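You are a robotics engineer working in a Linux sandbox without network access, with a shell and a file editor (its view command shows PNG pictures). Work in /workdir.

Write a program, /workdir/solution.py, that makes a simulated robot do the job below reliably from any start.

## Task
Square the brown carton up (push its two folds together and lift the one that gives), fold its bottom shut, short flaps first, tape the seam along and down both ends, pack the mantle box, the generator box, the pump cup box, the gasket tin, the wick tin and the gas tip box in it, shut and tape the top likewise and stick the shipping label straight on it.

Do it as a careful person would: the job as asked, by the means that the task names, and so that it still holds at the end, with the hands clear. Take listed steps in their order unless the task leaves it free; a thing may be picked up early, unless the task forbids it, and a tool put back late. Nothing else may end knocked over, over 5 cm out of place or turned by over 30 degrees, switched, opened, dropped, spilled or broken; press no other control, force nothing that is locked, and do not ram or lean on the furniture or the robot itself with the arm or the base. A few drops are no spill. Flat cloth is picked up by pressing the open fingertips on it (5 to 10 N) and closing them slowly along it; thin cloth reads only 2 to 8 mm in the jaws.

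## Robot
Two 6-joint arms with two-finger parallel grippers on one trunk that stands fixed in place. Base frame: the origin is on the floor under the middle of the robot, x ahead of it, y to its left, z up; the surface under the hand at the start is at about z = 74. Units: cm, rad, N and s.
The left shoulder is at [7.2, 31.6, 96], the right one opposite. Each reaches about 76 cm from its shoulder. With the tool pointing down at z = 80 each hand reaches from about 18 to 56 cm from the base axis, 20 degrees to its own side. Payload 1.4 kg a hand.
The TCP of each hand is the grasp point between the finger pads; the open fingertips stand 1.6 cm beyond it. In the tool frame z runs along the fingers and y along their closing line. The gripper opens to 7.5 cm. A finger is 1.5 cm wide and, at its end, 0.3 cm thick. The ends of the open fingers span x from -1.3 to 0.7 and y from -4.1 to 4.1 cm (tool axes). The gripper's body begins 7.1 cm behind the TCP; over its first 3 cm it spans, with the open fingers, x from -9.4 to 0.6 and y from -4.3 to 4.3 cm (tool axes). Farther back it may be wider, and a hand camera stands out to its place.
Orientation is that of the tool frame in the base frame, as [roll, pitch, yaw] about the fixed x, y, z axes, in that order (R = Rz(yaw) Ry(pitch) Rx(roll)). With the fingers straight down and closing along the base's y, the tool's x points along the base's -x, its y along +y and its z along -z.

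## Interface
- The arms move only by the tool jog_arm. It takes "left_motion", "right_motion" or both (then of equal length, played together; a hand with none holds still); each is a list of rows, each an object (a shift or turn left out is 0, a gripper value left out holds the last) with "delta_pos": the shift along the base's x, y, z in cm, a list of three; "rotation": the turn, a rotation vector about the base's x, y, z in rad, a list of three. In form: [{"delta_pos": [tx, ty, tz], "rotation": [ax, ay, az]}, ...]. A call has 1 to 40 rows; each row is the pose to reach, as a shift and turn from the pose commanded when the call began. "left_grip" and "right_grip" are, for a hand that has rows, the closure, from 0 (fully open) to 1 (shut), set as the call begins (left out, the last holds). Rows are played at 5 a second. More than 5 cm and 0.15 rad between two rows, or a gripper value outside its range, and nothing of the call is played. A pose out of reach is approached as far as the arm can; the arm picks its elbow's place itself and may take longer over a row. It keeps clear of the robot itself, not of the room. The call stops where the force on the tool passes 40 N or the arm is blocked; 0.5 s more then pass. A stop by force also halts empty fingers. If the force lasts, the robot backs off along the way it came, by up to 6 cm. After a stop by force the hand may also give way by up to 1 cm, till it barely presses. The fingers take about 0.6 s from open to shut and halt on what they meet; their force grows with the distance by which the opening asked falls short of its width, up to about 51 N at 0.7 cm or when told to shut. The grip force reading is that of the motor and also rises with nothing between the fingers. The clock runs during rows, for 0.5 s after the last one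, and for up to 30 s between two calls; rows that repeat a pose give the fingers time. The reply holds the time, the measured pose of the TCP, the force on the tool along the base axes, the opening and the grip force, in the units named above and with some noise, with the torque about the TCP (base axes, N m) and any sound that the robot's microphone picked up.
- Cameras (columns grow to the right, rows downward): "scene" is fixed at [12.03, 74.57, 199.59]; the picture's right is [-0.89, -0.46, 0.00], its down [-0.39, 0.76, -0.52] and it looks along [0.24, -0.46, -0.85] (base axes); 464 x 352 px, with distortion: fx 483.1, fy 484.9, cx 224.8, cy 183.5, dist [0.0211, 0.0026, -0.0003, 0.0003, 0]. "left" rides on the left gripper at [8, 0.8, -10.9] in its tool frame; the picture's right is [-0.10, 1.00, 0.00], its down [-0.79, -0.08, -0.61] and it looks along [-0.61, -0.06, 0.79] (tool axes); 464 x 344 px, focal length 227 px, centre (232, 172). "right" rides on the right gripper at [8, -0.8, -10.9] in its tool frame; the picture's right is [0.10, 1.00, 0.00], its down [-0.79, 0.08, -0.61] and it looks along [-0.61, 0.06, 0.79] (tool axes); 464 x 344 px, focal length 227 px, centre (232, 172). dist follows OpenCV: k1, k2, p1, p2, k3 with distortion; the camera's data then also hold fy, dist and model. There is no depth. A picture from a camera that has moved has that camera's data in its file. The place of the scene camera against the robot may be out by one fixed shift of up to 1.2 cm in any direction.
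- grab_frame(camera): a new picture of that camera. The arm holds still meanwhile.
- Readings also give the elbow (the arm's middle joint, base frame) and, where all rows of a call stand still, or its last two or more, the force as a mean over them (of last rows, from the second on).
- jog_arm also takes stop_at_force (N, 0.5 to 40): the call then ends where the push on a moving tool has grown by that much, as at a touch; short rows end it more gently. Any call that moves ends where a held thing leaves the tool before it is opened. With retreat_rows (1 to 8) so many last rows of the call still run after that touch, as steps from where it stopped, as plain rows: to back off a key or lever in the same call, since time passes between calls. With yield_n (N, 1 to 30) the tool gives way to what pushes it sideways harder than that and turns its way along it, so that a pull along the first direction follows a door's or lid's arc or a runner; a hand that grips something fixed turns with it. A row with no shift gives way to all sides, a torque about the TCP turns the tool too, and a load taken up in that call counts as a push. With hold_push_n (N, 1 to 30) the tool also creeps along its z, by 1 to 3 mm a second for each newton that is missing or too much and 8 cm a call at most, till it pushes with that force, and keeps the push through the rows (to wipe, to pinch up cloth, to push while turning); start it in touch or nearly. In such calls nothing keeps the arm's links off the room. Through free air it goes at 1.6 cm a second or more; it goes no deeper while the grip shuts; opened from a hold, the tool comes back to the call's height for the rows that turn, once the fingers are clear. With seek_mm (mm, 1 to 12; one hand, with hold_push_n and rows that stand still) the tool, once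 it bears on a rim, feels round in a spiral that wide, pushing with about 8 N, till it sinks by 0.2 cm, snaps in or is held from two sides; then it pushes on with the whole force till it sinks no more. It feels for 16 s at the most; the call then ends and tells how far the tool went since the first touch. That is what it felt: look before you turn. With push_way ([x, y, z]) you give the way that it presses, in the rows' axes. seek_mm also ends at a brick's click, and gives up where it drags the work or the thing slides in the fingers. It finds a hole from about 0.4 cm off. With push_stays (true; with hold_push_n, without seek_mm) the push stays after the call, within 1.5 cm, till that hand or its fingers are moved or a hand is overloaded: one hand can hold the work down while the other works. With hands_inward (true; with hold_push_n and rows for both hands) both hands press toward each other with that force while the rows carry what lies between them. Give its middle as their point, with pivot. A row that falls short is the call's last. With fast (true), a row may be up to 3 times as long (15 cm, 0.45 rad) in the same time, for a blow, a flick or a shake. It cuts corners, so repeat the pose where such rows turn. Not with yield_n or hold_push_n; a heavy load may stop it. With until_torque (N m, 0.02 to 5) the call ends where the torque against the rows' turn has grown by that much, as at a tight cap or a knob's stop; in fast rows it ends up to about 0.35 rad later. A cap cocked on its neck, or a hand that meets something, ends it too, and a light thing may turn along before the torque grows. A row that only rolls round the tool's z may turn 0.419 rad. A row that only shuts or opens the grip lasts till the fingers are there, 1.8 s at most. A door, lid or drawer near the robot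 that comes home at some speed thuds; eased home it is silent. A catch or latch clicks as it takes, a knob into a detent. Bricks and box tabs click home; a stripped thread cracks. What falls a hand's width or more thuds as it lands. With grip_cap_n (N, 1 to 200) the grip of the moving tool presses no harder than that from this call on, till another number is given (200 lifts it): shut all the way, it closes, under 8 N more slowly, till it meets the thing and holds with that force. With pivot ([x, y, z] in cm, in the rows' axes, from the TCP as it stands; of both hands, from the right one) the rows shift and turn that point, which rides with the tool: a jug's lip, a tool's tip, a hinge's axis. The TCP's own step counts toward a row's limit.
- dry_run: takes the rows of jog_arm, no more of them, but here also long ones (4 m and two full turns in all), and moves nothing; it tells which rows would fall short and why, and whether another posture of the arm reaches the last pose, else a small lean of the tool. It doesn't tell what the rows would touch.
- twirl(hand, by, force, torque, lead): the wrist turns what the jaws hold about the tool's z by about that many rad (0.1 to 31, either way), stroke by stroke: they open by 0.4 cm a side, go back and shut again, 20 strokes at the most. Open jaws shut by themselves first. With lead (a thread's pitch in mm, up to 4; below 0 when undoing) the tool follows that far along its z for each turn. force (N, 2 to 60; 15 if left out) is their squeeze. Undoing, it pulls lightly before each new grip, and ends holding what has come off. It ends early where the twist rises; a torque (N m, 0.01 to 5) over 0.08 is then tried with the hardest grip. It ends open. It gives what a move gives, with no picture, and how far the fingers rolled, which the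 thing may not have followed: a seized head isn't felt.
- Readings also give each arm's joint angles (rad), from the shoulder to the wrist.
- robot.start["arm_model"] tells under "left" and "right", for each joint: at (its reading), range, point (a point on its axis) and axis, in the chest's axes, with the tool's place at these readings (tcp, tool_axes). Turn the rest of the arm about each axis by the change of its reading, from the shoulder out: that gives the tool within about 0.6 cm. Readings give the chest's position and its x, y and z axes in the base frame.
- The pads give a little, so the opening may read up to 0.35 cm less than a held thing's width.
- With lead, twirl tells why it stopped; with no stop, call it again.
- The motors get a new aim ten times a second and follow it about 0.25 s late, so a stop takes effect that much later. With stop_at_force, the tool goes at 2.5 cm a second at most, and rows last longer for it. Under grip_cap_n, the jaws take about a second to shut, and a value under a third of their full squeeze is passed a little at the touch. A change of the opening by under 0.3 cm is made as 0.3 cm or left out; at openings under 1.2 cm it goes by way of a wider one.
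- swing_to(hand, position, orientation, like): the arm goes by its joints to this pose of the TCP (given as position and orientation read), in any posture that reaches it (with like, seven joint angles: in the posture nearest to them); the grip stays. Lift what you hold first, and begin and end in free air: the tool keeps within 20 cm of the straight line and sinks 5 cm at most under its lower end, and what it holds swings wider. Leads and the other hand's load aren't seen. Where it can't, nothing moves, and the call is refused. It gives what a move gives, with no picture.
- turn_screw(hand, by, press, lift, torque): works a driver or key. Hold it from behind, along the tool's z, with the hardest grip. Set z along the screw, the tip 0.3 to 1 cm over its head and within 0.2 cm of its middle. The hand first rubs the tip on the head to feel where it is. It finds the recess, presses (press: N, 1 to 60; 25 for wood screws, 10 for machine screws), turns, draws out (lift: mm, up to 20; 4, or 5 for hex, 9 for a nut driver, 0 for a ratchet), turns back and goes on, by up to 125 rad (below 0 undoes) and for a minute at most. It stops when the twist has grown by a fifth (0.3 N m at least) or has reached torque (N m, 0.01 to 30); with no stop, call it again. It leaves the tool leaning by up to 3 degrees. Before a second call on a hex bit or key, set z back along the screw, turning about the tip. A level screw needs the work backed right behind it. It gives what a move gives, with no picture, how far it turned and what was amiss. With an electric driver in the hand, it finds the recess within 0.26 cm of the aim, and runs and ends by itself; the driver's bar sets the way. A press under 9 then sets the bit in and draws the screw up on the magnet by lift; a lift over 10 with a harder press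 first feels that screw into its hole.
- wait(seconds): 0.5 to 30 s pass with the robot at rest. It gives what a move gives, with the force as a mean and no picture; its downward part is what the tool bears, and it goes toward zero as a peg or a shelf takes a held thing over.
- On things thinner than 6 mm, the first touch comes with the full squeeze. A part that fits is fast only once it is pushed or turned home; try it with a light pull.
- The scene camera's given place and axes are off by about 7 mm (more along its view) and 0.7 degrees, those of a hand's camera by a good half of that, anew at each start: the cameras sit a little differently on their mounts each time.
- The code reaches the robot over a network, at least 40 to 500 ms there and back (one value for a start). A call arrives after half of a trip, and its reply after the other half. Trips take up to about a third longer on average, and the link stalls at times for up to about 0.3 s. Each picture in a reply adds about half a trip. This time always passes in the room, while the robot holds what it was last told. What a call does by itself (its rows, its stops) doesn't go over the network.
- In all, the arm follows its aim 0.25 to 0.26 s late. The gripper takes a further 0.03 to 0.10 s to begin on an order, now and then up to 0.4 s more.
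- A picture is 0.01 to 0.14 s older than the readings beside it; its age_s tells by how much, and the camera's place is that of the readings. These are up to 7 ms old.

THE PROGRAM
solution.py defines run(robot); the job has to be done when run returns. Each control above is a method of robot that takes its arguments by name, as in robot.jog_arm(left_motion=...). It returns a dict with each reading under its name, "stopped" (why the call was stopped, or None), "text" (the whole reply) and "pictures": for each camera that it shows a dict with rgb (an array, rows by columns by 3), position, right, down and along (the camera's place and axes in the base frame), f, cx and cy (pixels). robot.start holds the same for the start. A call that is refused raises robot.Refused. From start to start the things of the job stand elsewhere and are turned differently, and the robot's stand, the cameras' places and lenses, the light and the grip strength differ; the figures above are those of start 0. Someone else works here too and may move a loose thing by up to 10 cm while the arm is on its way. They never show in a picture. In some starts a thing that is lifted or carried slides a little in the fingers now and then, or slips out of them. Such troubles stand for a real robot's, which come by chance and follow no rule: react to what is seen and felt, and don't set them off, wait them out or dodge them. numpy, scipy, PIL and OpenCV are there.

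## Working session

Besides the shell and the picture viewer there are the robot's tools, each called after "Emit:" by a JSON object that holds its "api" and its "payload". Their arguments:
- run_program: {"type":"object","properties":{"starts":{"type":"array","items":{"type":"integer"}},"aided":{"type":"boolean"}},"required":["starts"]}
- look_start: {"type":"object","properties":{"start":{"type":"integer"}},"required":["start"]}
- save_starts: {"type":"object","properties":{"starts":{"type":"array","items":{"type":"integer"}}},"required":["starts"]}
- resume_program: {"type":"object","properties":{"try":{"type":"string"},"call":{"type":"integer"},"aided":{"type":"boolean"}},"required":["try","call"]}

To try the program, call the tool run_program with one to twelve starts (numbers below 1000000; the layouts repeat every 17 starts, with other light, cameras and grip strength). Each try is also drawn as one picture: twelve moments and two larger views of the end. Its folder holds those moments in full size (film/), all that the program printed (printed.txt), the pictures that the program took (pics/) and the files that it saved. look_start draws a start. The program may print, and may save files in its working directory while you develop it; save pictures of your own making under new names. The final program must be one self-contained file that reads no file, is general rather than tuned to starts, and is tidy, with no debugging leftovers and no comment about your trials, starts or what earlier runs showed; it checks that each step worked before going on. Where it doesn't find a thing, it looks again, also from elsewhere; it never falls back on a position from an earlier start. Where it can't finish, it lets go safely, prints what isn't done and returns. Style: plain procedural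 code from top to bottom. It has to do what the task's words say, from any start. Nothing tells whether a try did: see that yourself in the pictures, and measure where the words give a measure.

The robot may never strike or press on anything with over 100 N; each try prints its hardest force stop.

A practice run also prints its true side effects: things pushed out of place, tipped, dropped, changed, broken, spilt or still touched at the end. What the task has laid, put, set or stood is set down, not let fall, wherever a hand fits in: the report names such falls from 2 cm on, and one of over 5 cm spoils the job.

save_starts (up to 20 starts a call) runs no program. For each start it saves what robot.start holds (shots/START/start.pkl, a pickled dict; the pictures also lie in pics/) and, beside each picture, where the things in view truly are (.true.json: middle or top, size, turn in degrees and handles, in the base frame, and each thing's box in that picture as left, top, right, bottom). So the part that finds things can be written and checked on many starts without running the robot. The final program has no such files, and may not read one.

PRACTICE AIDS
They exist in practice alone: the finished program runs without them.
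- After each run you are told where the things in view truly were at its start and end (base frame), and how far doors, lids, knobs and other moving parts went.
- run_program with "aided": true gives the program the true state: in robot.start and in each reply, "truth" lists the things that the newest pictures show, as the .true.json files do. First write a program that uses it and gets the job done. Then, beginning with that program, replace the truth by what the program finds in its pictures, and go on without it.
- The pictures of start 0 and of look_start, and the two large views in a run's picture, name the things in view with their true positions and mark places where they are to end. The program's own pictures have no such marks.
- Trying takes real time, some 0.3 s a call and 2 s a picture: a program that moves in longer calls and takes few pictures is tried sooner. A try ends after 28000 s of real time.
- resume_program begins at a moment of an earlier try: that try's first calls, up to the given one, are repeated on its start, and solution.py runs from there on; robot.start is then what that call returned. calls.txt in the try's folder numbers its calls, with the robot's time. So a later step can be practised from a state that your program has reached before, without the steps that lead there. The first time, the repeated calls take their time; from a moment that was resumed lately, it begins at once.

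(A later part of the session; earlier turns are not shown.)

```bash
cd /workdir && cat p/p3*.py p/p4*.py p/p5*.py
```

```text
# ---------------------------------------------------------------- pictures

FOCAL, CENTRE = 227.2, vec(231.5, 171.5)
MOUNT = {hand: (vec(8.0, 0.8 * s, -10.93), tool(vec(-0.6093, -0.0598 * s, 0.7907), vec(-0.0977 * s, 0.9952, 0)))
         for hand, s in SIDE.items()}
FINGER_ENDS = np.array([[0.6, -3.9, 1.5], [0.6, 3.86, 1.5]])          # of the open jaws, in the tool's axes
MARK = vec(46.5, 24, 75)
OWN_HAND = np.array([[168, 128], [186, 148], [182, 235], [275, 235], [275, 148], [292, 125], [320, 150], [400, 205],
                     [435, 260], [464, 344], [0, 344], [20, 265], [60, 210], [140, 152]])

white = {hand: np.zeros(2) for hand in SIDE}                 # each camera's colour cast


def make_view(hand, picture, jaws_open=True):
    """A picture with the joint readings that it was taken at and a mask of what the hand leaves free."""
    place, axes = MOUNT[hand]
    R = np.array([picture[key] for key in ('right', 'down', 'along')]).T @ axes.T
    q = inverse(hand, np.array(picture['position']) - R @ place + base_error[hand], R)
    rgb = np.asarray(picture['rgb'], np.uint8)
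    free = np.ones(rgb.shape[:2], np.uint8)
    cv2.fillPoly(free, [OWN_HAND], 0)
    if not jaws_open:
        free[125:, 100:364] = 0
    view = {'hand': hand, 'q': q + give(own_weight(hand, q)), 'rgb': rgb, 'free': free}
    view['camera'] = camera_pose(view)
    return view


def mounted(hand):
    """The camera's place and axes in the tool's."""
    return MOUNT[hand][0] + mount_error[hand][:3], MOUNT[hand][1] @ rotation(mount_error[hand][3:])


def camera_pose(view):
    p, R = forward(view['hand'], view['q'] + joint_error[view['hand']])[:2]
    place, axes = mounted(view['hand'])
    return p + R @ place, R @ axes


def project(camera, points):
    """Pixels of points; those behind the camera land far outside the picture."""
    local = (points - camera[0]) @ camera[1]
    return np.where(local[..., 2:] > 1, CENTRE + FOCAL * local[..., :2] / np.maximum(local[..., 2:], 1), -9999)


def sample(image, pixels):
    """Values of an image at an array of pixels with two leading axes; 0 outside."""
    return cv2.remap(image, pixels.astype(np.float32), None, cv2.INTER_LINEAR)


def features(view):
    """Rays to and descriptors of the distinct points of a picture."""
    points, codes = cv2.SIFT_create(0, 3, 0.015).detectAndCompute(cv2.cvtColor(view['rgb'], cv2.COLOR_RGB2GRAY), view['free'])
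    if len(points) < 2:
        return np.zeros((2, 3)) + Z, np.zeros((2, 128))
    rays = np.c_[(np.array([point.pt for point in points]) - 0.25 - CENTRE) / FOCAL, np.ones(len(points))]
    return rays / np.linalg.norm(rays, axis=1, keepdims=True), np.sqrt(codes / codes.sum(1, keepdims=True))


def epipolar(cameras, pairs):
    """By how many pixels each pair of rays misses meeting."""
    i, j, a, b = pairs
    places, axes = (np.array(part) for part in zip(*cameras))
    a, b, base = np.einsum('nij,nj->ni', axes[i], a), np.einsum('nij,nj->ni', axes[j], b), places[j] - places[i]
    return FOCAL * (np.cross(a, b) * base).sum(1) / np.sqrt((np.cross(base, a) ** 2 + np.cross(base, b) ** 2).sum(1))


def match(views):
    """Pairs of rays from two views that seem to show the same point."""
    found = [features(view) for view in views]
    parts = []
    for i, (rays, codes) in enumerate(found):
        for j, (other_rays, other_codes) in enumerate(found[:i]):
            unlike = 1 - codes @ other_codes.T
            best, two = unlike.argmin(1), np.partition(unlike, 1, axis=1)
            sure = (two[:, 0] < 0.6 * two[:, 1]) & (unlike.argmin(0)[best] == np.arange(len(best)))
            parts.append((np.full(sure.sum(), i), np.full(sure.sum(), j), rays[sure], other_rays[best[sure]]))
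    pairs = [np.concatenate(part) for part in zip(*parts)]
    near = np.abs(epipolar([view['camera'] for view in views], pairs)) < 28
    return [part[near] for part in pairs]


def finger_ends(views):
    """Pixels of the two fingertips, which stay dark while the background changes."""
    bright = np.percentile([view['rgb'].max(2) for view in views], 85, axis=0).astype(np.float32)
    ends = []
    for column, row in project(MOUNT[views[0]['hand']], FINGER_ENDS).round().astype(int):
        patch = cv2.resize(bright[row - 16:row + 24, column - 20:column + 20], None, fx=4, fy=4)
        dark = patch < (np.percentile(patch, 3) + np.median(patch[:60])) / 2
        _, parts, sizes, _ = cv2.connectedComponentsWithStats(dark.astype(np.uint8))
        rows, columns = np.nonzero(parts == 1 + sizes[1:, cv2.CC_STAT_AREA].argmax())
        ends.append((column - 20.375 + columns[rows < rows.min() + 12].mean() / 4, row - 16.375 + rows.min() / 4))
    return np.array(ends)


def improve(misses, x, prior, spread, scale, trust):
    """One robust Gauss-Newton step. misses(x) are in pixels; those far beyond the scale count little."""
    r = misses(x)
    J = np.array([(misses(x + 1e-4 * spread * e) - r) / 1e-4 for e in np.eye(len(x))]).T
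    weights = trust / scale ** 2 / (1 + (r / scale) ** 2) ** 2
    return x - spread * np.linalg.solve(J.T @ (J * weights[:, None]) + np.eye(len(x)), J.T @ (weights * r) + (x - prior) / spread)


def look(hand):
    picture = link['robot'].grab_frame(camera=hand)['pictures'][hand]
    return make_view(hand, picture, width(hand) > OPEN - 0.5)


def viewpoint(hand, target, offset):
    """A pose that puts the camera at an offset from the target and shows that clear of the fingers."""
    for nearer in (0, 3, 6, 9, 12):
        place = target + offset - nearer * outward(hand, target + offset)
        sight = tool(target - place, -outward(hand, target) - Z)
        R = turn(sight[:, 1], 17) @ sight
        if margin(hand, place - R @ MOUNT[hand][0], R) > 0.06:
            break
    return place - R @ MOUNT[hand][0], R


def watch(target, hands=SIDE, offset=vec(-16, 19, 26)):
    """Views of a place, each hand's from its own side."""
    swing({hand: [viewpoint(hand, target, offset * (1, SIDE[hand], 1))] for hand in hands}, jaws=dict.fromkeys(hands, OPEN), hold=3)
    for hand in hands:
        if np.linalg.norm(pose(hand)[0] - aim[hand][0]) > 1:
            restart(hand)
    return [look(hand) for hand in hands]


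def adopt(errors):
    """Set the errors of both arms. The readings are true, or nearly so, at one mark on the table."""
    for hand, values in zip(SIDE, errors.reshape(2, -1)):
        joint_error[hand], mount_error[hand], base_error[hand] = values[:6], values[6:12], ZERO
        mark = MARK * (1, SIDE[hand], 1)
        q = inverse(hand, mark, tool(-Z, -X))
        base_error[hand] = mark + values[12:] - forward(hand, q + values[:6] + give(own_weight(hand, q)))[0]


def calibrate(views):
    """Find the errors of the joints' readings and of the cameras' mounts from how the views agree."""
    pairs = match(views)
    if len(pairs[0]) < 200:
        raise Trouble('the pictures show too little to calibrate the arms')
    ends = {hand: finger_ends([view for view in views if view['hand'] == hand]) for hand in SIDE}

    def misses(errors):
        adopt(errors)
        tips = [project(mounted(hand), FINGER_ENDS) - ends[hand] for hand in SIDE]
        return np.r_[epipolar([camera_pose(view) for view in views], pairs), np.tile(np.ravel(tips), 40) / 2]

    spread = np.tile(np.r_[np.radians([0.3, 0.3, 0.3, 2, 1.7, 2]), [0.25] * 3, [0.004] * 3, [0.2] * 3], 2)
    errors = np.zeros(len(spread))
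    for scale in (20, 14, 10, 6, 4, 3, 2, 1.5, 1, 1):
        errors = improve(misses, errors, 0, spread, scale, 0.08)
    agreed = np.median(np.abs(misses(errors))) < 1.5
    for hand in SIDE:
        command[hand] = (command[hand][0] + base_error[hand], command[hand][1])
        aim[hand] = pose(hand) + (ZERO,)
    for view in views:
        view['camera'] = camera_pose(view)
    if not agreed:
        raise Trouble('the views do not agree')


# ---------------------------------------------------------------- finding things

HUES = {'tan': (57, 24, 0.16), 'red': (5, 24, 0.25), 'blue': (-125, 45, 0.13), 'green': (135, 35, 0.14),
        'yellow': (81, 11, 0.55), 'orange': (58, 18, 0.75)}          # hue, its tolerance, least saturation


def ramp(values, middle, span):
    return np.clip((values - middle) / span + 0.5, 0, 1)


def tones(view):
    return np.log(cv2.GaussianBlur(view['rgb'].astype(np.float32), (0, 0), 0.7) + 8)


def balance(views):
    """Take each camera's colour cast from the greys that fill most of its pictures."""
    for hand in SIDE:
        chroma = -np.diff(np.vstack([tones(view)[view['free'] > 0][::11] for view in views if view['hand'] == hand]))
        for radius in (0.25, 0.15, 0.1, 0.08, 0.08):
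            white[hand] = np.median(chroma[np.linalg.norm(chroma - white[hand], axis=1) < radius], axis=0)


def colour_map(view, colour):
    """How well each pixel has the colour, from 0 to 1."""
    if view.get('map for') != colour:
        tone = tones(view)
        a, b = np.moveaxis(-np.diff(tone) - white[view['hand']].astype(np.float32), 2, 0)
        saturation = np.hypot(a, b)
        if colour in HUES:
            hue, tolerance, least = HUES[colour]
            off = np.abs(wrapped(np.degrees(np.arctan2(b, a)) - hue))
            likeness = ramp(saturation, least, 0.6 * least) * ramp(-off, -tolerance, 0.6 * tolerance)
        else:
            wood = tone[..., 1][colour_map(view, 'tan') * view['free'] > 0.5]
            light = tone[..., 1] - (np.percentile(wood, 65) if len(wood) > 500 else np.median(tone[..., 1]))
            shade = {'white': ramp(light, 0.22, 0.15), 'black': ramp(-light, 0.4, 0.3), 'plain': 1}[colour]
            likeness = ramp(-saturation, -0.16, 0.1) * shade
        view['map'], view['map for'] = likeness, colour
    return view['map']


def edge_maps(view, colour, blur):
    """The slope of the colour's map, and the strength of any edges by twice their direction."""
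    if 'edges' not in view:
        tone = tones(view)
        planes = np.dstack([tone.mean(2), -1.5 * np.diff(tone)])
        dx, dy = (cv2.Sobel(planes, -1, i, 1 - i, scale=1 / 8) for i in (1, 0))
        doubled = np.dstack([(dx * dx - dy * dy).sum(2), 2 * (dx * dy).sum(2)])
        size = np.linalg.norm(doubled, axis=2, keepdims=True) ** 0.5
        view['edges'] = doubled / (size + 0.01) / (size + 0.07)
    if view.get('maps for') != (colour, blur):
        slopes = [cv2.Sobel(colour_map(view, colour), -1, i, 1 - i, scale=1 / 8) for i in (1, 0)]
        maps = np.dstack(slopes + [0.35 * view['edges']]) * view['free'][..., None]
        view['maps'], view['maps for'] = cv2.GaussianBlur(maps, (0, 0), blur) * np.float32(2.5 * math.hypot(blur, 1)), (colour, blur)
    return view['maps']


def covered(rays, corners, faces, before=np.inf):
    """Which rays meet one of the faces before so many of their lengths; all as seen from the camera."""
    hidden = np.zeros(len(rays), bool)
    for face in faces:
        v = corners[face]
        sides = np.cross(v, np.roll(v, -1, 0))
        normal = sides.sum(0)
        depth = normal @ v[0]
        hidden |= (rays @ sides.T * depth > 0).all(1) & (abs(depth) < before * np.abs(rays @ normal) + 1e-9)
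    return hidden


def spots_along(corners, edges, count):
    """About so many points on the edges: for each its two corners, and how far it lies from the first to the second."""
    lengths = [np.linalg.norm(corners[i] - corners[j]) for i, j in edges]
    spots = [(i, j, (k + 0.5) / n) for (i, j), length in zip(edges, lengths)
             for n in [math.ceil(count * length / sum(lengths))] for k in range(n)]
    return [np.array(column) for column in zip(*spots)]


def support(shapes, faces, spots, views, colour, blur):
    """How well the views bear out the edges of each of some like shapes, which is about 1 at best."""
    first, second, part = spots
    along = shapes[:, second] - shapes[:, first]
    points = shapes[:, first] + along * part[:, None]
    scores, count = np.zeros(len(shapes)), len(part) / 8
    for view in views:
        place = view['camera'][0]
        rays, corners = points[0] - place, shapes[0] - place
        seen = (sample(view['free'], project(view['camera'], points[:1]))[0] > 0) & ~covered(rays, corners, faces, 0.985)
        if seen.sum() < 5:
            continue
        across = np.cross(along[0, seen], rays[seen])
        across *= 0.008 * np.linalg.norm(rays[seen], axis=1, keepdims=True) / np.linalg.norm(across, axis=1, keepdims=True)
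        inward = 1.0 * covered(rays[seen] + across, corners, faces) - covered(rays[seen] - across, corners, faces)
        pixels = project(view['camera'], points[:, seen])
        tangent = project(view['camera'], points[:, seen] + 0.01 * along[:, seen]) - pixels
        dx, dy = np.moveaxis(tangent / (np.linalg.norm(tangent, axis=2, keepdims=True) + 1e-9), 2, 0)
        maps = np.moveaxis(sample(edge_maps(view, colour, blur), pixels), 2, 0)
        scores += (inward * (maps[0] * dy - maps[1] * dx) + maps[2] * (dy * dy - dx * dx) - 2 * maps[3] * dx * dy).sum(1) / 2
        count += seen.sum()
    return scores / count


def fit(model, x, spread, views, colour, rounds=16):
    """Fit a model, which maps parameters to corners and faces, to the views. Gives the parameters and their support."""
    x, scatter, random = np.array(x, float), np.diag(np.square(spread)), np.random.default_rng(0)
    prior = x.copy()
    corners, faces = model(x)
    spots = spots_along(corners, sorted({tuple(sorted(pair)) for face in faces for pair in zip(face, face[1:] + face[:1])}), 220)
    for blur in np.repeat([5, 3, 1.7, 0.8], rounds // 4):
        tries = np.vstack([x, random.multivariate_normal(x, scatter, 50 + 25 * len(x))])
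        scores = support(np.array([model(one)[0] for one in tries]), faces, spots, views, colour, blur)
        scores -= 0.004 * (((tries - prior) / spread) ** 2).sum(1)
        best = tries[np.argsort(-scores)[:len(tries) // 10]]
        scatter = 0.3 * scatter + 0.7 * (best - x).T @ (best - x) / len(best)
        x = best.mean(0)
    return x, scores.max()


def best_fit(model, starts, spread, views, colour, rounds=16):
    return max((fit(model, x, spread, views, colour, rounds) for x in starts), key=lambda found: found[1])


def prism(outline, low, high):
    """Corners and faces of an upright solid."""
    n = len(outline)
    sides = [[k, (k + 1) % n, n + (k + 1) % n, n + k] for k in range(n)]
    return np.vstack([outline + high * Z, outline + low * Z]), [list(range(n))] + (sides if low < high else [])


def rectangle(length, breadth):
    return np.array([[1, 1, 0], [-1, 1, 0], [-1, -1, 0], [1, -1, 0]]) * vec(length, breadth, 0) / 2


def circle(diameter):
    return np.array([[cos(angle), sin(angle), 0] for angle in range(0, 360, 24)]) * diameter / 2


def joined(*solids):
    starts = np.cumsum([0] + [len(corners) for corners, _ in solids])
    return (np.vstack([corners for corners, _ in solids]),
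            [[start + k for k in face] for start, (_, faces) in zip(starts, solids) for face in faces])


def placed(solid):
    """The model of a rigid thing, whose parameters are its x, y, heading and, if given, a change of height."""
    return lambda x: (solid[0] @ turn(Z, x[2]).T + vec(x[0], x[1], sum(x[3:])), solid[1])


CELL = 0.4
GRID = np.dstack(np.meshgrid(np.arange(14, 90, CELL), np.arange(-76, 76, CELL), [0], indexing='ij'))


def overhead(views, colour, height):
    """How well each cell of the grid has the colour, supposing that it lies at the height."""
    total, weight = 0, 0.05
    points = GRID + height * Z
    for view in views:
        pixels, sight = project(view['camera'], points), view['camera'][0] - points
        steep = sample(view['free'], pixels) * (sight[..., 2] / np.linalg.norm(sight, axis=2)) ** 4
        total, weight = total + steep * sample(colour_map(view, colour), pixels), weight + steep
    return (total / weight).astype(np.float32)


def likeliest(plan, outline, headings, allowed=1, rim=1.6):
    """Where and how turned an outline or a solid covers most of a plan, and least around it: x, y and heading."""
    corners, faces = outline if isinstance(outline, tuple) else prism(outline, 0, 0)
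    reach = math.ceil((np.linalg.norm(level(corners), axis=1).max() + rim) / CELL) + 2
    best = []
    for angle in headings:
        inner = np.zeros((2 * reach + 1,) * 2, np.uint8)
        cells = (corners @ turn(Z, angle).T)[:, 1::-1] / CELL + reach
        for face in faces:
            cv2.fillPoly(inner, [cells[face].round().astype(np.int32)], 1)
        around = (cv2.distanceTransform(1 - inner, cv2.DIST_L2, 3) < rim / CELL) & (inner == 0)
        response = cv2.filter2D(plan, -1, inner / inner.sum() - around / around.sum(), borderType=cv2.BORDER_CONSTANT) * allowed
        best.append((*GRID.reshape(-1, 3)[response.argmax(), :2], angle, response.max()))
    return np.array(max(best, key=lambda one: one[3]))


# ---------------------------------------------------------------- the things of the job

ORDER = {'mantle box': ('red', 7, 5, 3), 'generator box': ('blue', 9, 2.6, 2.4), 'pump cup box': ('green', 5, 4, 2.8),
         'gasket tin': ('yellow', 5, 5, 2.4), 'wick tin': ('black', 4.2, 4.2, 3.2), 'gas tip box': ('white', 4.2, 3.6, 2.6)}
ORDER_BOARD, TOOL_BOARD, FLAT, LABEL = rectangle(21, 32), rectangle(35, 30), rectangle(25.1, 37), rectangle(11.4, 7.6)
FEEDER_TOP, GUN_MIDDLE = 82.7, 78.1

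# The gun's red handle and hub as it lies, from its roller. The flat carton's short panel lies along its +y.
GUN = joined(prism(rectangle(12.6, 2.15) + vec(-22.85, 3.08, 0), 76.7, 79.5), prism(circle(7.3) + vec(-10.5, 5.86, 0), 80.45, 80.45))
FLAT_CARTON = joined(prism(rectangle(25.1, 21.75) - 7.625 * Y, 75.2, 75.2), prism(rectangle(24.8, 14.7) + 11.15 * Y, 74.9, 74.9))


def within(centre, radius):
    return np.linalg.norm(GRID[..., :2] - centre[:2], axis=2) < radius


def inside(outline, place, margin=0):
    """The cells of the grid that a rectangle covers, with a margin."""
    return (np.abs((GRID - vec(place[0], place[1], 0)) @ turn(Z, place[2])) <= outline.max(0) + margin).all(2)


def find_item(name, views, allowed):
    colour, length, breadth, height = ORDER[name]
    outline = circle(length) if 'tin' in name else rectangle(length, breadth)
    top = BOARD + height
    guess = likeliest(overhead(views, colour, top - 0.5), outline, [0] if 'tin' in name else range(0, 180, 15), allowed)
    solid = prism(outline, top if colour == 'white' else BOARD, top)
    return best_fit(placed(solid), [np.r_[guess[:2], guess[2] + quarter, 0] for quarter in (0, 90)[:1 + (0 < length - breadth < 1.5)]],
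                    [0.6, 0.6, 8, 0.15], views, colour)


def find_gun(views, allowed):
    guess = likeliest(overhead(views, 'red', 80), GUN, range(-60, 61, 6), allowed)
    return fit(placed(GUN), guess[:3], [0.8, 0.8, 3], views, 'red')


def find_label(views, allowed):
    guess = likeliest(overhead(views, 'white', FEEDER_TOP), LABEL, range(-45, 46, 9), allowed)
    return fit(placed(prism(LABEL, FEEDER_TOP, FEEDER_TOP)), np.r_[guess[:3], 0], [0.7, 0.7, 5, 0.2], views, 'white')


def find_board(outline, views, allowed, headings):
    guess = likeliest(overhead(views, 'tan', BOARD), outline, headings, allowed, rim=2.5)
    return fit(placed(prism(outline, TABLE, BOARD)), guess[:3], [1, 1, 3], views, 'tan')


def find_flat(views, allowed):
    guess = likeliest(overhead(views, 'tan', 75) * allowed, FLAT, range(-90, 90, 4), rim=2.5)
    return best_fit(placed(FLAT_CARTON), [guess[:3], guess[:3] + (0, 0, 180)], [0.8, 0.8, 2.5], views, 'tan')


def sheet_foot(views):
    """How near the instruction sheet comes."""
    sheet = cv2.erode(overhead(views, 'white', TABLE), np.ones((3, 15))) > 0.5
    return GRID[..., 0][sheet & (np.abs(GRID[..., 1]) < 18) & (GRID[..., 0] > 60)].min(initial=80) - CELL


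def open_carton(rim):
    """The model of a standing carton: its x, y, heading and shear, and how far its far, near, left and right flaps are folded."""
    def model(x):
        ahead, left = direction(x[2]), direction(x[2] + 90 + x[3])
        corners, faces = prism(vec(x[0], x[1], 0) + rectangle(22.6, 15.6)[:, :2] @ (ahead, left), TABLE, rim)
        flaps = []
        for (i, j), angle, drop in zip(((3, 0), (1, 2), (0, 1), (2, 3)), x[4:], (CARD, CARD, 0, 0)):
            along = unit(corners[j] - corners[i])
            inward = cross(Z, along)
            a, b = corners[[i, j]] + 0.15 * inward - drop * Z + np.outer((0.3 + drop, -0.3 - drop), along)
            reach = FLAP * (Z * cos(angle) + inward * sin(angle))
            flaps.append((np.array([a, b, b + reach, a + reach]), [[0, 1, 2, 3]]))
        return joined((corners, faces[1:]), *flaps)
    return model
```

```bash
cd /workdir && cat p/p6*.py p/p7*.py p/pz*.py
```

```text
# ---------------------------------------------------------------- looking round

SURVEY = np.array([[0.89, -0.22, 1.59, 1.32, 2.13, -0.49], [0.68, -0.19, 1.93, 1.4, 2.36, -1.0],
                   [1.0, -0.06, 2.47, 1.24, 2.45, -0.47], [0.62, 0.11, 2.37, -0.23, 2.34, -1.66],
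                   [0.08, 0.66, 0.88, 1.41, 1.03, -0.98], [0.34, 0.55, 0.97, 1.18, 1.64, 0.56],
                   [0.08, 0.74, 0.95, 1.42, 0.82, 1.33], [-0.22, 0.34, 1.34, 1.13, 1.52, 1.49],
                   [0.08, 0.56, 1.49, 0.59, 0.85, 1.43], [0.06, -0.27, 2.52, 0.27, 1.02, 1.28],
                   [-0.53, -0.58, 2.1, 1.18, 0.96, 0.71], [-0.38, -0.31, 1.56, 1.35, 1.28, 0.3]])
known = {}                        # where things were seen last, or are expected: x, y, heading and more


def survey():
    views = []
    for q in SURVEY:
        swing({hand: [forward(hand, q)[:2]] for hand in SIDE}, jaws=dict.fromkeys(SIDE, OPEN), hold=3)
        views += [look(hand) for hand in SIDE]
    calibrate(views)
    balance(views)
    take_stock(views)


def take_stock(views):
    def note(name, found):
        known[name] = found[0]

    coloured = [name for name in ORDER if ORDER[name][0] in HUES]
    for name in coloured:
        note(name, find_item(name, views, GRID[..., 1] > 0))
    middle = np.median([known[name] for name in coloured], axis=0)
    note('order board', find_board(ORDER_BOARD, views, within(middle, 9), range(0, 180, 4)))
    for name in ORDER.keys() - coloured:
        note(name, find_item(name, views, inside(ORDER_BOARD, known['order board'])))
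    note('gun', find_gun(views, GRID[..., 1] < 0))
    note('label', find_label(views, within(known['gun'][:2] - (14, 10), 16)))
    note('tool board', find_board(TOOL_BOARD, views, within(known['label'][:2] + (0.5, 8.5), 4), known['label'][2] + np.arange(-6, 7, 2)))
    known['sheet'] = sheet_foot(views)
    known['table edge'] = known['tool board'][0] - 19.5
    note('flat', find_flat(views, room_map() > 0))


def room_map():
    """How far each cell between the boards is from them."""
    between_boards = (GRID[..., 1] > known['tool board'][1]) & (GRID[..., 1] < known['order board'][1])
    free = between_boards & ~inside(ORDER_BOARD, known['order board']) & ~inside(TOOL_BOARD, known['tool board'])
    return CELL * (cv2.distanceTransform(free.astype(np.uint8), cv2.DIST_L2, 5) - cv2.distanceTransform(1 - free.astype(np.uint8), cv2.DIST_L2, 5))


def free_place(outline, wish, room=1.5):
    """The place beside the wished one where an outline has so much room between the boards, or the most."""
    rim = np.vstack([np.linspace(a, b, 40) for a, b in zip(outline, np.roll(outline, 1, 0))]) @ turn(Z, wish[2]).T
    shifts = np.arange(-20, 20, 0.25)
    cells = (rim[:, :2] + wish[:2] + shifts[:, None, None] * Y[:2] - GRID[0, 0, :2]) / CELL
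    rooms = sample(room_map(), cells[..., ::-1]).min(1)
    return wish + shifts[np.argmax(np.minimum(rooms, room) - 0.01 * np.abs(shifts))] * Y


def frame(place, z=0):
    """Middle, forward axis and left axis of something that lies level."""
    return vec(place[0], place[1], z), direction(place[2]), direction(place[2] + 90)


# ---------------------------------------------------------------- squaring the carton

def see_flat():
    for offset in (vec(-14, 19, 33), vec(-20, 14, 38), vec(-8, 22, 30)):
        views = watch(frame(known['flat'], TABLE)[0], offset=offset)
        place, score = fit(placed(FLAT_CARTON), known['flat'], [1.5, 1.5, 4], views, 'tan')
        if score < 0.33:
            place, score = find_flat(views, room_map() > 0)
        if score > 0.33:
            known['flat'] = vec(place[0], place[1], wrapped(place[2]))
            return known['flat']
    raise Trouble('the flat carton is not to be seen')


def drag_flat(start, goal):
    """Press a finger of each hand on the flat carton and slide it."""
    def spot(hand, place):
        return frame(place, 75)[0] + turn(Z, place[2] - (start[2] + goal[2]) / 2) @ vec(0, 13 * SIDE[hand], 0)

    def press(place, up=0, force=0, drag=0):
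        def waypoint(hand):
            p, way = spot(hand, place) + up * Z, unit(spot(hand, goal) - spot(hand, start))
            return leaning(hand, p, tool(tilted(outward(hand, p), 10), -X), drag * way - force * Z)
        return waypoint

    swing({hand: [press(start, 5)(hand)] for hand in SIDE}, jaws=dict.fromkeys(SIDE, 0))
    both(press(start, 1.2), step=1)
    both(press(start), press(start, 0, 7), step=0.4)
    both(*[press(place, 0, 7, 3) for place in np.linspace(start, goal, 5)], step=0.9, hold=2)
    both(press(goal), press(goal, 6), step=1.5)


def lay_out():
    """Bring the flat carton to where both hands can work on it."""
    for _ in range(5):
        place = see_flat()
        goal = free_place(FLAT, vec(min(51, known['sheet'] - 13.3), place[1], 0))
        if abs(place[0] - goal[0]) < 1.5 and abs(place[1] - goal[1]) < 2 and abs(place[2]) < 5:
            return
        drag_flat(place, goal)
        known['flat'] = goal
    raise Trouble('the flat carton does not slide into place')


def on_flap(ahead, left, pitch):
    """Axes for jaws that take the flat carton's near flap by its faces."""
    return tool(tilted(ahead, 90 - pitch) * cos(12) + left * sin(12), -left)


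def hook_flap():
    """Get a finger of the right hand under the upper layer's long flap while the left holds the carton, and grip it."""
    for _ in range(4):
        middle, ahead, left = frame(known['flat'], TABLE)
        R = on_flap(ahead, left, 33)

        def finger(along, up, force=ZERO, R=R, opening=OPEN):
            return tipped(middle - 6.5 * left + along * ahead + up * Z + (opening / 2 + 0.3) * R[:, 1] * np.sign(R[2, 1]), R, force)

        def pin(aside, up, force=0):
            return leaning('left', middle + (aside - 0.5) * left + 2.5 * ahead + up * Z, tool(0.45 * ahead - 0.9 * left - Z, -ahead), -force * Z)

        swing({'left': [pin(12, 10)], 'right': [finger(-13, 9)]}, jaws={'left': 0, 'right': OPEN})
        move({'left': [pin(0, 3)], 'right': [finger(-14, 2.5)]}, step=1.5)
        move({'left': [pin(0, 0.8), pin(0, 0.8, 12)], 'right': [finger(-14, 0.5), finger(-14, -0.9)]}, step=0.35, hold=1)
        floor = pose('right')[0][2] - finger(0, 0)[0][2]
        go('right', finger(-14, floor + 0.6), finger(-13, floor + 0.15), finger(-11, floor + 0.25), step=0.4)
        edge = (pose('right')[0] - finger(0, 0)[0]) @ ahead
        go('right', finger(edge + 0.1, floor + 1.4, ahead + Z), finger(edge + 3, floor + 0.9, 4 * ahead + Z), step=0.4)
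        depth = (pose('right')[0] - finger(0, 0)[0]) @ ahead
        go('right', finger(depth, floor + 0.7), step=0.4)
        go('left', pin(0, 0.8), pin(0, 4), pin(12, 10), step=2)
        go('right', finger(depth + 1.2, floor + 7.5, R=on_flap(ahead, left, 29), opening=0.4), jaws=0, step=1, hold=4)
        if 0.12 < width('right') < 0.45:
            return
        go('right', finger(depth, floor + 1.5), finger(-14.5, 1.5), finger(-14, 9), jaws=OPEN, step=0.8)
        lay_out()
    raise Trouble('the flap of the flat carton cannot be gripped')


def square_up():
    """Press the two folds toward each other and raise the upper layer, on past square because the card springs back."""
    _, ahead, left = frame(known['flat'])
    far = level(pose('right')[0]) + TABLE * Z + 24.7 * left + 23.5 * ahead            # where the left fold meets the table
    shift = far[1] - free_place(rectangle(25, 22), vec(far[0] - 12.5, min(far[1], 8) - 11, 0))[1] - 11

    def opened(angle, push=0, gap=0, up=0):
        pitch, bend = np.interp(angle, [15, 75], [24, 0]), np.interp(angle, [30, 75, 100, 130], [0, 12, 10, 13])
        along, normal = np.array([ahead, Z]) @ turn(left, pitch).T
        fold = far - 12.9 * along - np.interp(angle, [30, 90], [0, shift]) * left + CARD * normal
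        held = fold - (15 * cos(angle) + 9.5) * left - 12 * along + (15 * sin(angle) + 0.4 + 7 * sin(bend)) * normal
        stop = fold - 2 * along
        force = push * unit(held - stop + np.interp(angle, [0, 40], [4, 0]) * normal)
        R = tool(0.4 * ahead - np.interp(angle, [40, 100], [0.05, 0.8]) * left - Z, -ahead)
        tip = stop + (0.6 + gap) * left + R[:, 2] * min(stop[2] - 74.5, 3) / -R[2, 2]
        twist = turn(ahead, np.interp(angle, [2, 15, 40, 65], [0, 6, 6, 0]))
        return {'left': tipped(tip + up * Z, R, force),
                'right': (held, twist @ on_flap(ahead, left, pitch + bend), -force - np.interp(angle, [70, 100], [0, 7]) * Z)}.get

    swing({'left': [opened(2, gap=3.5, up=7)('left')], 'right': [opened(2)('right')]})
    go('left', opened(2, gap=3)('left'), step=1.5)
    go('left', opened(2)('left'), step=0.6)
    both(opened(2, 6), step=0.6)
    both(*[opened(angle, push) for angle, push in ((15, 7), (30, 8), (50, 8), (65, 7), (80, 6), (100, 4))], step=0.7, hold=2)
    both(opened(100, gap=5, up=4), opened(110, gap=12, up=10), opened(128, gap=17, up=18), step=1, hold=2)
    go('right', opened(110)('right'), opened(90)('right')[:2], step=1.2)
    if width('right') < 0.12:
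        raise Trouble('the carton slipped from the fingers')


def stand_up():
    """Hang the squared carton from its flap, turn it lengthwise and set it down bottom up."""
    def held(pitch, yaw):
        return turn(Z, -yaw) @ turn(Y, pitch) @ on_flap(X, Y, 0)

    known['carton'], known['rim'] = np.r_[folding_place(), 0, 0, 0, 0, -5], BOTTOM_UP
    middle, ahead, left = frame(known['carton'], 99.2)
    p, end, R = aim['right'][0], middle + ahead - 8.4 * left, held(96, 90 - known['carton'][2])
    go('right', (p + 7 * Z, held(25, 0)), (vec(39, p[1], 106), held(60, 0)), (vec(35, p[1] - 3, 105), held(76, 35)),
       (vec(38, end[1], 105), R), (end + 3 * Z, lean('right', end + 3 * Z, R, 0.04)), step=1.5, angle=0.07)
    go('right', (end, R), step=0.5, hold=2)
    grip('right', 3)
    go('right', (end + vec(-3, 0, 6), turn(Y, -10) @ R))
    see_carton((2, 2, 4, 10, 4, 4, 4, 6))


# ---------------------------------------------------------------- folding the flaps

FAR, NEAR, LEFT, RIGHT = range(4)
BOTTOM_UP, UPRIGHT = 91.65, 84.3          # height of the upper creases


def see_carton(spread=(1.5, 1.5, 5, 1.5, 3, 3, 3, 3), hands=SIDE):
    """Look where the standing carton is and how its flaps stand."""
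    model, views = open_carton(known['rim']), []
    for offset in (vec(-15, 24, 26), vec(-22, 20, 32), vec(-6, 27, 28)):
        views += watch(frame(known['carton'], known['rim'])[0], hands, offset)
        place, score = fit(model, known['carton'], spread, views, 'tan', 24)
        if score < 0.2:
            starts = [known['carton'] + np.r_[x, y, np.zeros(6)] for x in (-7, 0, 7) for y in (-7, 0, 7)]
            rough = best_fit(model, starts, np.maximum(spread, (3, 3, 10, 0, 0, 0, 0, 0)), views, 'tan', 20)[0]
            place, score = best_fit(model, [place, rough], spread, views, 'tan', 24)
        if score > 0.165:
            known['carton'] = place
            return views
    raise Trouble('the carton is not to be seen')


def see_flap(side, expected):
    """Look how far a flap that was just worked on stands folded."""
    def evidence(angle):
        corners, faces = open_carton(known['rim'])(np.where(np.arange(8) == 4 + side, angle, known['carton']))
        face = faces[4 + side]
        spots = spots_along(corners, list(zip(face[1:], face[2:] + face[:1])), 48)
        return support(corners[None], faces, spots, views, 'tan', 2)[0] + 0.06 * (angle > expected - 12)

    before, known['carton'][4 + side] = known['carton'][4 + side], expected
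    views = see_carton()
    known['carton'][4 + side] = max(np.arange(before, expected + 32, 3), key=evidence)


def taping_place():
    return free_place(rectangle(25, 17), vec(41.5, -6, 6), 1)


def folding_place():
    """Like the place for taping, but with the near wall on the table."""
    ahead = max(0, known['table edge'] - 30)
    return free_place(rectangle(25, 17), vec(41.5 + ahead, -6 + ahead, 6), 1)


def off_place(place, tolerance=(1.5, 1.5, 5)):
    """Whether the carton stands too far from a place."""
    return (np.abs(known['carton'][:3] - place) > tolerance).any()


def hinge(side, place=None):
    """The middle of a flap's crease, and the outward normal of the wall under it."""
    place = known['carton'] if place is None else place
    middle, ahead, left = frame(place, known['rim'])
    across, sign = direction(place[2] + 90 + place[3]), 1 if side in (FAR, LEFT) else -1
    if side in (FAR, NEAR):
        return middle + sign * (HALF_LENGTH + CARD / 2) * ahead - CARD * Z, sign * cross(across, Z)
    return middle + sign * (HALF_WIDTH + CARD / 2) * across, sign * left


def on_arc(side, angle, radius, off=0):
    """A point on a flap that is folded by the angle, or so far off its outer face."""
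    crease, out = hinge(side)
    return crease + radius * (Z * cos(angle) - out * sin(angle)) + off * (out * cos(angle) + Z * sin(angle))


def lead(sides, places):
    """Take the carton by upright flaps, one for each hand, and lead it through the places."""
    def edge(hand, place, up=0):
        crease, out = hinge(sides[hand], place)
        along = cross(out, Z) * (1 if sides[hand] == LEFT else -1)
        back = 3 if sides[hand] == NEAR else 0
        p = crease + (6.4 + up) * Z - (back + 0.5 * up) * along
        options = [(p, tool(tilted(along, pitch), -along)) for pitch in range(20 + 3 * back, 56, 3)]
        return max(options, key=lambda option: min(margin(hand, *option), 0.08))

    start = known['carton']
    swing({hand: [edge(hand, start, 6) if hand in sides else parked(hand)] for hand in SIDE}, jaws=dict.fromkeys(sides, 5))
    move({hand: [edge(hand, start)] for hand in sides}, step=0.8)
    move({hand: [edge(hand, start)] for hand in sides}, jaws=dict.fromkeys(sides, 0), hold=4, grip_cap_n=200)
    if all(width(hand) > 0.12 for hand in sides):
        move({hand: [edge(hand, place, 0.3) for place in places] for hand in sides}, step=0.7, angle=0.04, hold=2)
        known['carton'] = np.r_[places[-1], start[4:]]
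    move({hand: [edge(hand, known['carton'])] for hand in sides}, jaws=dict.fromkeys(sides, 3), hold=3)
    move({hand: [edge(hand, known['carton'], 6)] for hand in sides})
    see_carton((1.2, 1.2, 4, 2 * len(sides) - 1, 4, 4, 5, 5))


def carry_to(place):
    lead({'left': LEFT} if known['carton'][1] + place[1] > -4 else {'right': RIGHT}, [np.r_[place, known['carton'][3]]])


def true_up():
    """Work the walls to and fro till they stay square."""
    for _ in range(4):
        if abs(known['carton'][3]) < 4:
            return
        past = -13 * np.sign(known['carton'][3])
        lead({'left': NEAR, 'right': RIGHT}, [np.r_[folding_place(), shear] for shear in (past, 0)])
    raise Trouble('the carton does not stay square')


def brace(hand, side, gap=0, up=0, force=0, place=None):
    """Fingertips against a wall, just under its crease."""
    crease, out = hinge(side, place)
    own = direction(heading(out) + 90) * np.sign(direction(heading(out) + 90)[1]) * SIDE[hand]
    if side == FAR:
        R, normal = tool(out - 0.28 * own - Z, -out), unit(out + Z)
        return leaning(hand, crease - 1.5 * own + 2.1 * R[:, 2] + (0.8 + gap) * normal + up * Z, R, -0.8 * force * normal)
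    if side == NEAR:
        R, p = tool(-1.1 * out - 0.2 * own - Z, own), crease + (0.4 + gap) * out + (up - 1) * Z
    else:
        R, p = tool(-(1.5 if known['rim'] == BOTTOM_UP else 1.2) * out - Z, -Z), crease + (0.4 + gap) * out + (up - 1.8) * Z
    return leaning(hand, p + 0.4 * up * SIDE[hand] * Y, R, -force * out)


def fold_far_flap():
    """The left hand bears on the flap's edge and then on its face, while the right backs the near wall."""
    _, ahead, left = frame(known['carton'])

    def finger(angle, up=0, share=1):
        z = unit(np.interp(angle, [0, 40, 90], [0.95, 0.9, 0.35]) * ahead - 0.45 * left - Z)
        R, force = tool(z, left), -share * np.interp(angle, [0, 10, 30, 60, 90, 110], [7, 8, 6, 5, 6, 8]) * Z
        if angle <= 40:
            return on_arc(FAR, angle, FLAP) + z + 0.4 * R[:, 1] * np.sign(R[2, 1]) + up * Z, R, force
        return leaning('left', on_arc(FAR, angle, 5, 0.4) + up * Z, R, force)

    swing({'right': [brace('right', NEAR, 3, 11)], 'left': [finger(0, 5, 0)]}, jaws=dict.fromkeys(SIDE, 0))
    move({'right': [brace('right', NEAR, 2.5), brace('right', NEAR)], 'left': [finger(0, 4, 0), finger(0, 3, 0)]}, step=1.3)
    go('left', finger(0, 0, 0), *[finger(angle) for angle in range(0, 121, 10)], step=0.6, hold=2)
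    move({'left': [finger(100, 0, 0.4), finger(90, 0, 0), finger(80, 4, 0), finger(60, 9, 0)],
          'right': [brace('right', NEAR, gap, up) for gap, up in ((1, 0), (2, 0), (4, 5), (4, 11))]}, step=1.5)


def fold_flap(side):
    """One hand pushes the flap over while the other backs the opposite wall."""
    long = side != NEAR
    hand, other = ('left', 'right') if side == LEFT else ('right', 'left')
    (crease, out), ahead = hinge(side), frame(known['carton'])[1]

    def finger(inward, up, pitch, push=0, press=0):
        if long:                   # a level finger keeps its hold on the flap, so that the carton cannot tip
            R = tool(tilted(-out, pitch) + 0.25 * ahead, ahead - Z)
        else:
            R = tool(tilted(-out, min(pitch, 55)) + 0.35 * Y, out)
        return leaning(hand, crease - inward * out + up * Z, R, -(push * out + press * Z) * (1 if long else 0.7))

    def backing(gap, up=0, push=0):
        return brace(other, side ^ 1, gap, up, push * (0.9 if long else 0.5))

    swing({hand: [finger(-4, 11, 60)], other: [backing(2.5, 11)]}, jaws={hand: 0, other: 6 if long else 0})
    move({hand: [finger(-3, 5, 82)], other: [backing(2.5)]}, step=2)
    strokes = [(-0.5, 5, 82, 1, 0, 0), (0.8, 5, 82, 7.5, 3.5, 0), (2.5, 4.9, 80, 7, 4, 0), (4, 4.3, 68, 4.5, 4.5, 0),
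               (4.9, 2.6, 52, 1.5, 5.5, 1), (5.2, -0.4 if long else 0.4, 36, 0, 6.5, 2)]
    move({hand: [finger(*stroke[:5]) for stroke in strokes], other: [backing(stroke[5], 0, stroke[3]) for stroke in strokes]},
         step=0.6, angle=0.05, hold=2)
    move({hand: [finger(5, 2, 38), finger(2.5, 5.5, 45), finger(-1, 11, 45)], other: [backing(2.5, up) for up in (0, 2, 11)]}, step=1.5)


def crease_flap(side):
    """Pinch a folded short flap against its own wall, so that it springs back no higher than level."""
    crease, out = hinge(side)
    left = frame(known['carton'])[2]

    def jaws(depth, inward, force=0):
        p, R, _ = leaning('right', crease - 3.6 * left - depth * Z, tool(-Z - 0.06 * left, -left))
        slant = max(depth, 0) * (R[:, 2] @ out) / -R[2, 2]
        return p + (0.7 * slant - inward) * out, R, -force * Z

    swing({'right': [jaws(-11, 1.3)], 'left': [parked('left')]}, jaws={'right': 5.2})
    go('right', jaws(-5, 1.3))
    for depth, inward, opening in ((-1.2, 1.3, 5.2), (-1.2, 1.1, 6.4), (2.4, 1.1, 6.4), (2.4, 1.1, 4.4), (4.9, 1.2, 4.4), (4.9, 0.8, 2)):
        go('right', jaws(depth, inward, 2.5), jaws=opening, step=0.6, hold=2)
    for depth, opening in ((4.6, 4.6), (3.4, 5.6), (1.8, 6.6), (-2, OPEN)):
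        go('right', aim['right'][:2], jaws(depth, 1.3), jaws=opening, step=0.4)
    go('right', jaws(-11, 1.3))


def fold_flaps():
    """Short flaps first. Each step is chosen from how the flaps are seen to stand."""
    for _ in range(16):
        angles = known['carton'][4:]
        untouched = max(angles[LEFT], angles[RIGHT]) < 20
        creased = min(angles[FAR], angles[NEAR]) >= 79
        wanted = taping_place() if creased else folding_place()
        if untouched and (off_place(wanted) if creased else off_place(wanted, (3, 3, 9))):
            carry_to(wanted)
            continue
        for side, least, expected, work in ((FAR, 40, 70, lambda _: fold_far_flap()), (NEAR, 35, 50, fold_flap),
                                            (NEAR, 79 * untouched, 88, crease_flap), (FAR, 79 * untouched, 88, crease_flap),
                                            (LEFT, 38, 50, fold_flap), (RIGHT, 38, 50, fold_flap)):
            if angles[side] < least:
                work(side)
                see_flap(side, expected)
                break
        else:
            return
    raise Trouble('the flaps do not fold')


STEPS = [survey, lay_out, hook_flap, square_up, stand_up, true_up, fold_flaps]
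```

```bash
cd /workdir && cat build.py dev.py extra.py lc.sh fk.sh fake_extra.py sub.py
```

```text
"""python3 build.py [final | run_folder last_stage_done] [stop_stage] -> solution.py"""
import sys,pickle,base64,os,glob,py_compile
src=''.join(open(f).read() for f in sorted(glob.glob('p/p*.py'))); a=sys.argv[1:]; blob=None
if a!=['final']:
    if a and a[0].startswith('runs'):
        st=pickle.load(open(a[0]+'/states.pkl','rb'))[a[1]]; a=a[2:]
        blob=base64.b64encode(pickle.dumps(st)).decode(); print('resume call',st['n'])
    src+='\nBLOB=%r\nSTOP=%r\nEXTRA=%r\n'%(blob,a[0] if a else None,open('extra.py').read())+open('dev.py').read()
open('solution.py','w').write(src); py_compile.compile('solution.py',doraise=True)


# ================= development harness =================
import pickle, base64, traceback, time
np.set_printoptions(precision=2, suppress=True, linewidth=170)
DEV = {'n': 0, 'log': [], 'looks': [], 'truth': {}, 'fake': False, 'stage': ''}
STATE = ['joint_error', 'base_error', 'mount_error', 'white', 'command', 'aim', 'lag', 'bias', 'load', 'borne', 'known']
def fm(v, d=1): return '[' + ' '.join('%.*f' % (d, x) for x in np.ravel(v)) + ']'
class Proxy:
    def __init__(s, robot): s.r = robot; s.start = robot.start; s.Refused = getattr(robot, 'Refused', Exception)
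    def jog_arm(s, **a):
        r = s.r.jog_arm(**a); DEV['n'] += 1
        now = dict(command, **{h: (command[h][0] + a[h + '_motion'][-1]['delta_pos'], rotation(a[h + '_motion'][-1]['rotation']) @ command[h][1]) for h in SIDE if h + '_motion' in a})
        DEV['log'].append((DEV['n'], DEV['stage'], {k: v for k, v in r.items() if k not in ('pictures', 'arm_model', 'truth')}, now, dict(aim), [h for h in SIDE if h + '_motion' in a], dict(load), dict(borne)))
        x = ' | '.join(l[:150] for l in r['text'].split('\n') if l and not l.startswith(('clock', 'left_', 'right_', 'chest', 'stopped')) and 'joints allow' not in l and 'stops so far' not in l)
        if r['stopped'] or x: log('!', (r['stopped'] or '')[:110], x)
        return r
    def wait(s, **a):
        DEV['n'] += 1; return s.r.wait(**a)
    def grab_frame(s, camera):
        r = s.r.grab_frame(camera=camera); DEV['n'] += 1
        T = {o['name']: o for o in r.get('truth') or []}
        if DEV.get('tn') != DEV['n'] - 1: DEV['truth'] = {}
        DEV['tn'] = DEV['n']; DEV['truth'].update(T)
        if not DEV['fake']:
            DEV['looks'].append(dict(n=DEV['n'], stage=DEV['stage'], hand=camera, png=cv2.imencode('.png', r['pictures'][camera]['rgb'])[1], cam={k: v for k, v in r['pictures'][camera].items() if k != 'rgb'}, truth=T,
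                                     w=width(camera) if camera in SIDE else 0))
        return r
LOG = []
def log(*a): LOG.append('%d ' % DEV['n'] + ' '.join(map(str, a)))
exec(EXTRA)
def run(robot):
    link.update(robot=Proxy(robot), reply=robot.start)
    for hand in SIDE: restart(hand)
    steps = [s if callable(s) else s[1] for s in STEPS]; names = []
    for f in steps: names.append(f.__name__ + ('2' if f.__name__ in names else ''))
    k = 0; states = {}; g = globals()
    if BLOB:
        st = pickle.loads(base64.b64decode(BLOB)); k = names.index(st['stage']) + 1; DEV['n'] = st['n']
        for a in STATE: g[a].update(st[a])
        if DEV['fake']: link['reply'] = dict(link['reply'], **st['reply'])
    def keep(key, name): states[key] = pickle.loads(pickle.dumps(dict({a: g[a] for a in STATE}, stage=name, n=DEV['n'], reply={k: v for k, v in link['reply'].items() if k not in ('pictures', 'arm_model', 'truth')})))
    DEV['keep'] = lambda: keep(str(DEV['n']), names[names.index(DEV['stage']) - 1])
    try:
        for f, name in list(zip(steps, names))[k:]:
            DEV['stage'] = name; log('--', name); f(); keep(name, name)
            if name == STOP: break
        print('DONE', DEV['n'], link['reply']['clock']); log('DONE')
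    except Exception as e:
        log('FAILED', repr(e)[:100]); print('FAILED', DEV['stage'], DEV['n'], repr(e)[:200], ' < '.join('%s:%d' % (f.name, f.lineno) for f in traceback.extract_tb(e.__traceback__)[:0:-1][:5]))
    if not DEV['fake']:
        open('log.txt', 'w').write('\n'.join(LOG) + '\n'); pickle.dump(states, open('states.pkl', 'wb')); pickle.dump({k: DEV[k] for k in ('log', 'looks')}, open('dev.pkl', 'wb'))
def wrap(name, after, before=None):
    g = globals(); f = g[name]
    def w(*a, **k):
        if before: before(*a, **k)
        r = f(*a, **k); after(r, *a, **k); return r
    w.__name__ = name; g[name] = w
    for i, s in enumerate(STEPS):
        if s is f: STEPS[i] = w
def true_carton(T=None):
    T = DEV['truth'] if T is None else T; up = known.get('rim', 92) < 88; end = 'top' if up else 'bottom'
    now = lambda n: T.get('brown carton ' + n, {}).get('now', np.nan)
    t = now('left wall'); t = 180 - now('back wall') if np.isnan(t) else t; sh = (t - 90) * (-1 if up else 1)
    fl = [now('%s %s flap' % (k, end)) for k in (('right', 'left') if up else ('left', 'right')) + ('front', 'back')]
    if 'brown carton' not in T: return np.r_[np.nan, np.nan, np.nan, sh, fl], np.nan
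    o = T['brown carton']; yaw = wrapped(o['yaw'], 180); c = np.array(o['centre']) - 7.67 * direction(yaw + 90 + np.nan_to_num(sh))
    return np.r_[c[:2], yaw, sh, fl], c[2]
SC = [0]
for n in ('fit', 'best_fit'): wrap(n, lambda r, *a, **k: SC.__setitem__(0, r[1]))
def _flat(r):
    o = DEV['truth'].get('brown carton inside'); log('flat', fm(r), '%.2f' % SC[0], 'true', o and fm(np.r_[(o['top'] + turn(Z, o['yaw']) @ vec(7.5, 4.45, 0))[:2], o['yaw'] + 90]))
wrap('see_flat', _flat)
def _carton(r, *a, **k):
    if LOG[-1].startswith('%d carton' % DEV['n']): LOG.pop()
    r = known['carton']; DEV['keep'](); t, z = true_carton(); log('carton', fm(r[:2]), fm(r[2:], 0), '%.2f' % SC[0], 'true', fm(t[:2]), fm(t[2:], 0), 'z%.1f' % z)
wrap('see_carton', _carton); wrap('see_flap', _carton)
def PEEK(tag=''):
    peek(tag)
def peek(tag=''):
    link['robot'].grab_frame(camera='scene'); t, z = true_carton(); log('peek', tag, fm(t[:2]), fm(t[2:], 0), 'z%.1f' % z, 'w%.2f' % width('right'))
for n in ('fold_far_flap', 'fold_flap', 'crease_flap', 'lead'): wrap(n, lambda r, *a: None, lambda *a, n=n: log('>', n, a[0] if a else ''))
#!/bin/bash
# lc.sh RUN [from call]: compact log; est shown only when it differs from the truth
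python3 - "$@" <<'P'
import sys,glob,re,numpy as np
for d in sorted(glob.glob('runs/%s_start*'%sys.argv[1]),key=lambda d:int(d.split('start')[1])):
    o=[]
    for l in open(d+'/log.txt'):
        n,l=l.strip().split(' ',1)
        if int(n)<int((sys.argv+[0])[2]): continue
        if l.startswith('carton'):
            w=l.replace('[',' ').replace(']',' ').split(); e=np.array(w[1:9],float); t=np.array(w[11:19],float)
            bad=(np.abs(e-t)>(.7,.7,3,4,14,14,10,10)).any() or float(w[9])<.18
            l=l[7:] if bad else '(%.1f %.1f %.0f %.0f)'%tuple(t[:4])+' '.join('%.0f'%a for a in t[4:])
        elif l.startswith('flat'): l='flat'
        elif l.startswith('>'): l=l.replace('_flap','').replace("{'",'').replace("'",'').replace('}','').replace(' ','')
        elif l.startswith('--'): l='\n '+l[3:] if len(sys.argv)>3 else l[3:].upper()
        o.append((n+':' if l[0] in '([!' else '')+l[:130])
    print('==',d.split('start')[1],' '.join(o))
P
#!/bin/bash
st=$1; shift; L=(${@:-0 1 2 3 4 5 6 7 8 9 10 11 12 13 14 15 16}); n=$(( (${#L[@]}+1)/2 ))
export OMP_NUM_THREADS=1 OPENBLAS_NUM_THREADS=1; : > v/b.txt
python3 fake.py $st ${L[@]:0:$n} > v/a.txt 2>&1 & [ ${#L[@]} -gt 1 ] && python3 fake.py $st ${L[@]:$n} > v/b.txt 2>&1; wait; cat v/a.txt v/b.txt
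def PEEK(*a): pass
_see=see_carton
def see_carton(*a,**k):
    r=_see(*a,**k)
    if DEV['stage']=='stand_up': known['carton'][3]=-10
    return r
def see_flap(side,expected): known['carton'][4+side]=expected; see_carton()

def _work(name):
    f=globals()[name]
    def w(side): globals()['WORK']=('far','near','left','right')[side]; f(side); globals()['WORK']=None
    globals()[name]=w
_work('fold_flap'); _work('crease_flap')
def sub(f,*pairs):
    s=open(f).read()
    for a,b in zip(pairs[::2],pairs[1::2]):
        assert s.count(a)==1,(f,a,s.count(a)); s=s.replace(a,b)
    open(f,'w').write(s)
def redef(f,name,text):
    """replace the top-level function name by text"""
    import re
    s=open(f).read(); m=re.search(r'^def %s\(.*?(?=^\S)'%name,s+'\n#',re.S|re.M); assert m,name
    open(f,'w').write(s[:m.start()]+text.strip('\n')+('\n\n\n' if text.strip() else '')+s[m.end():])
J='p/p6_job.py'
```

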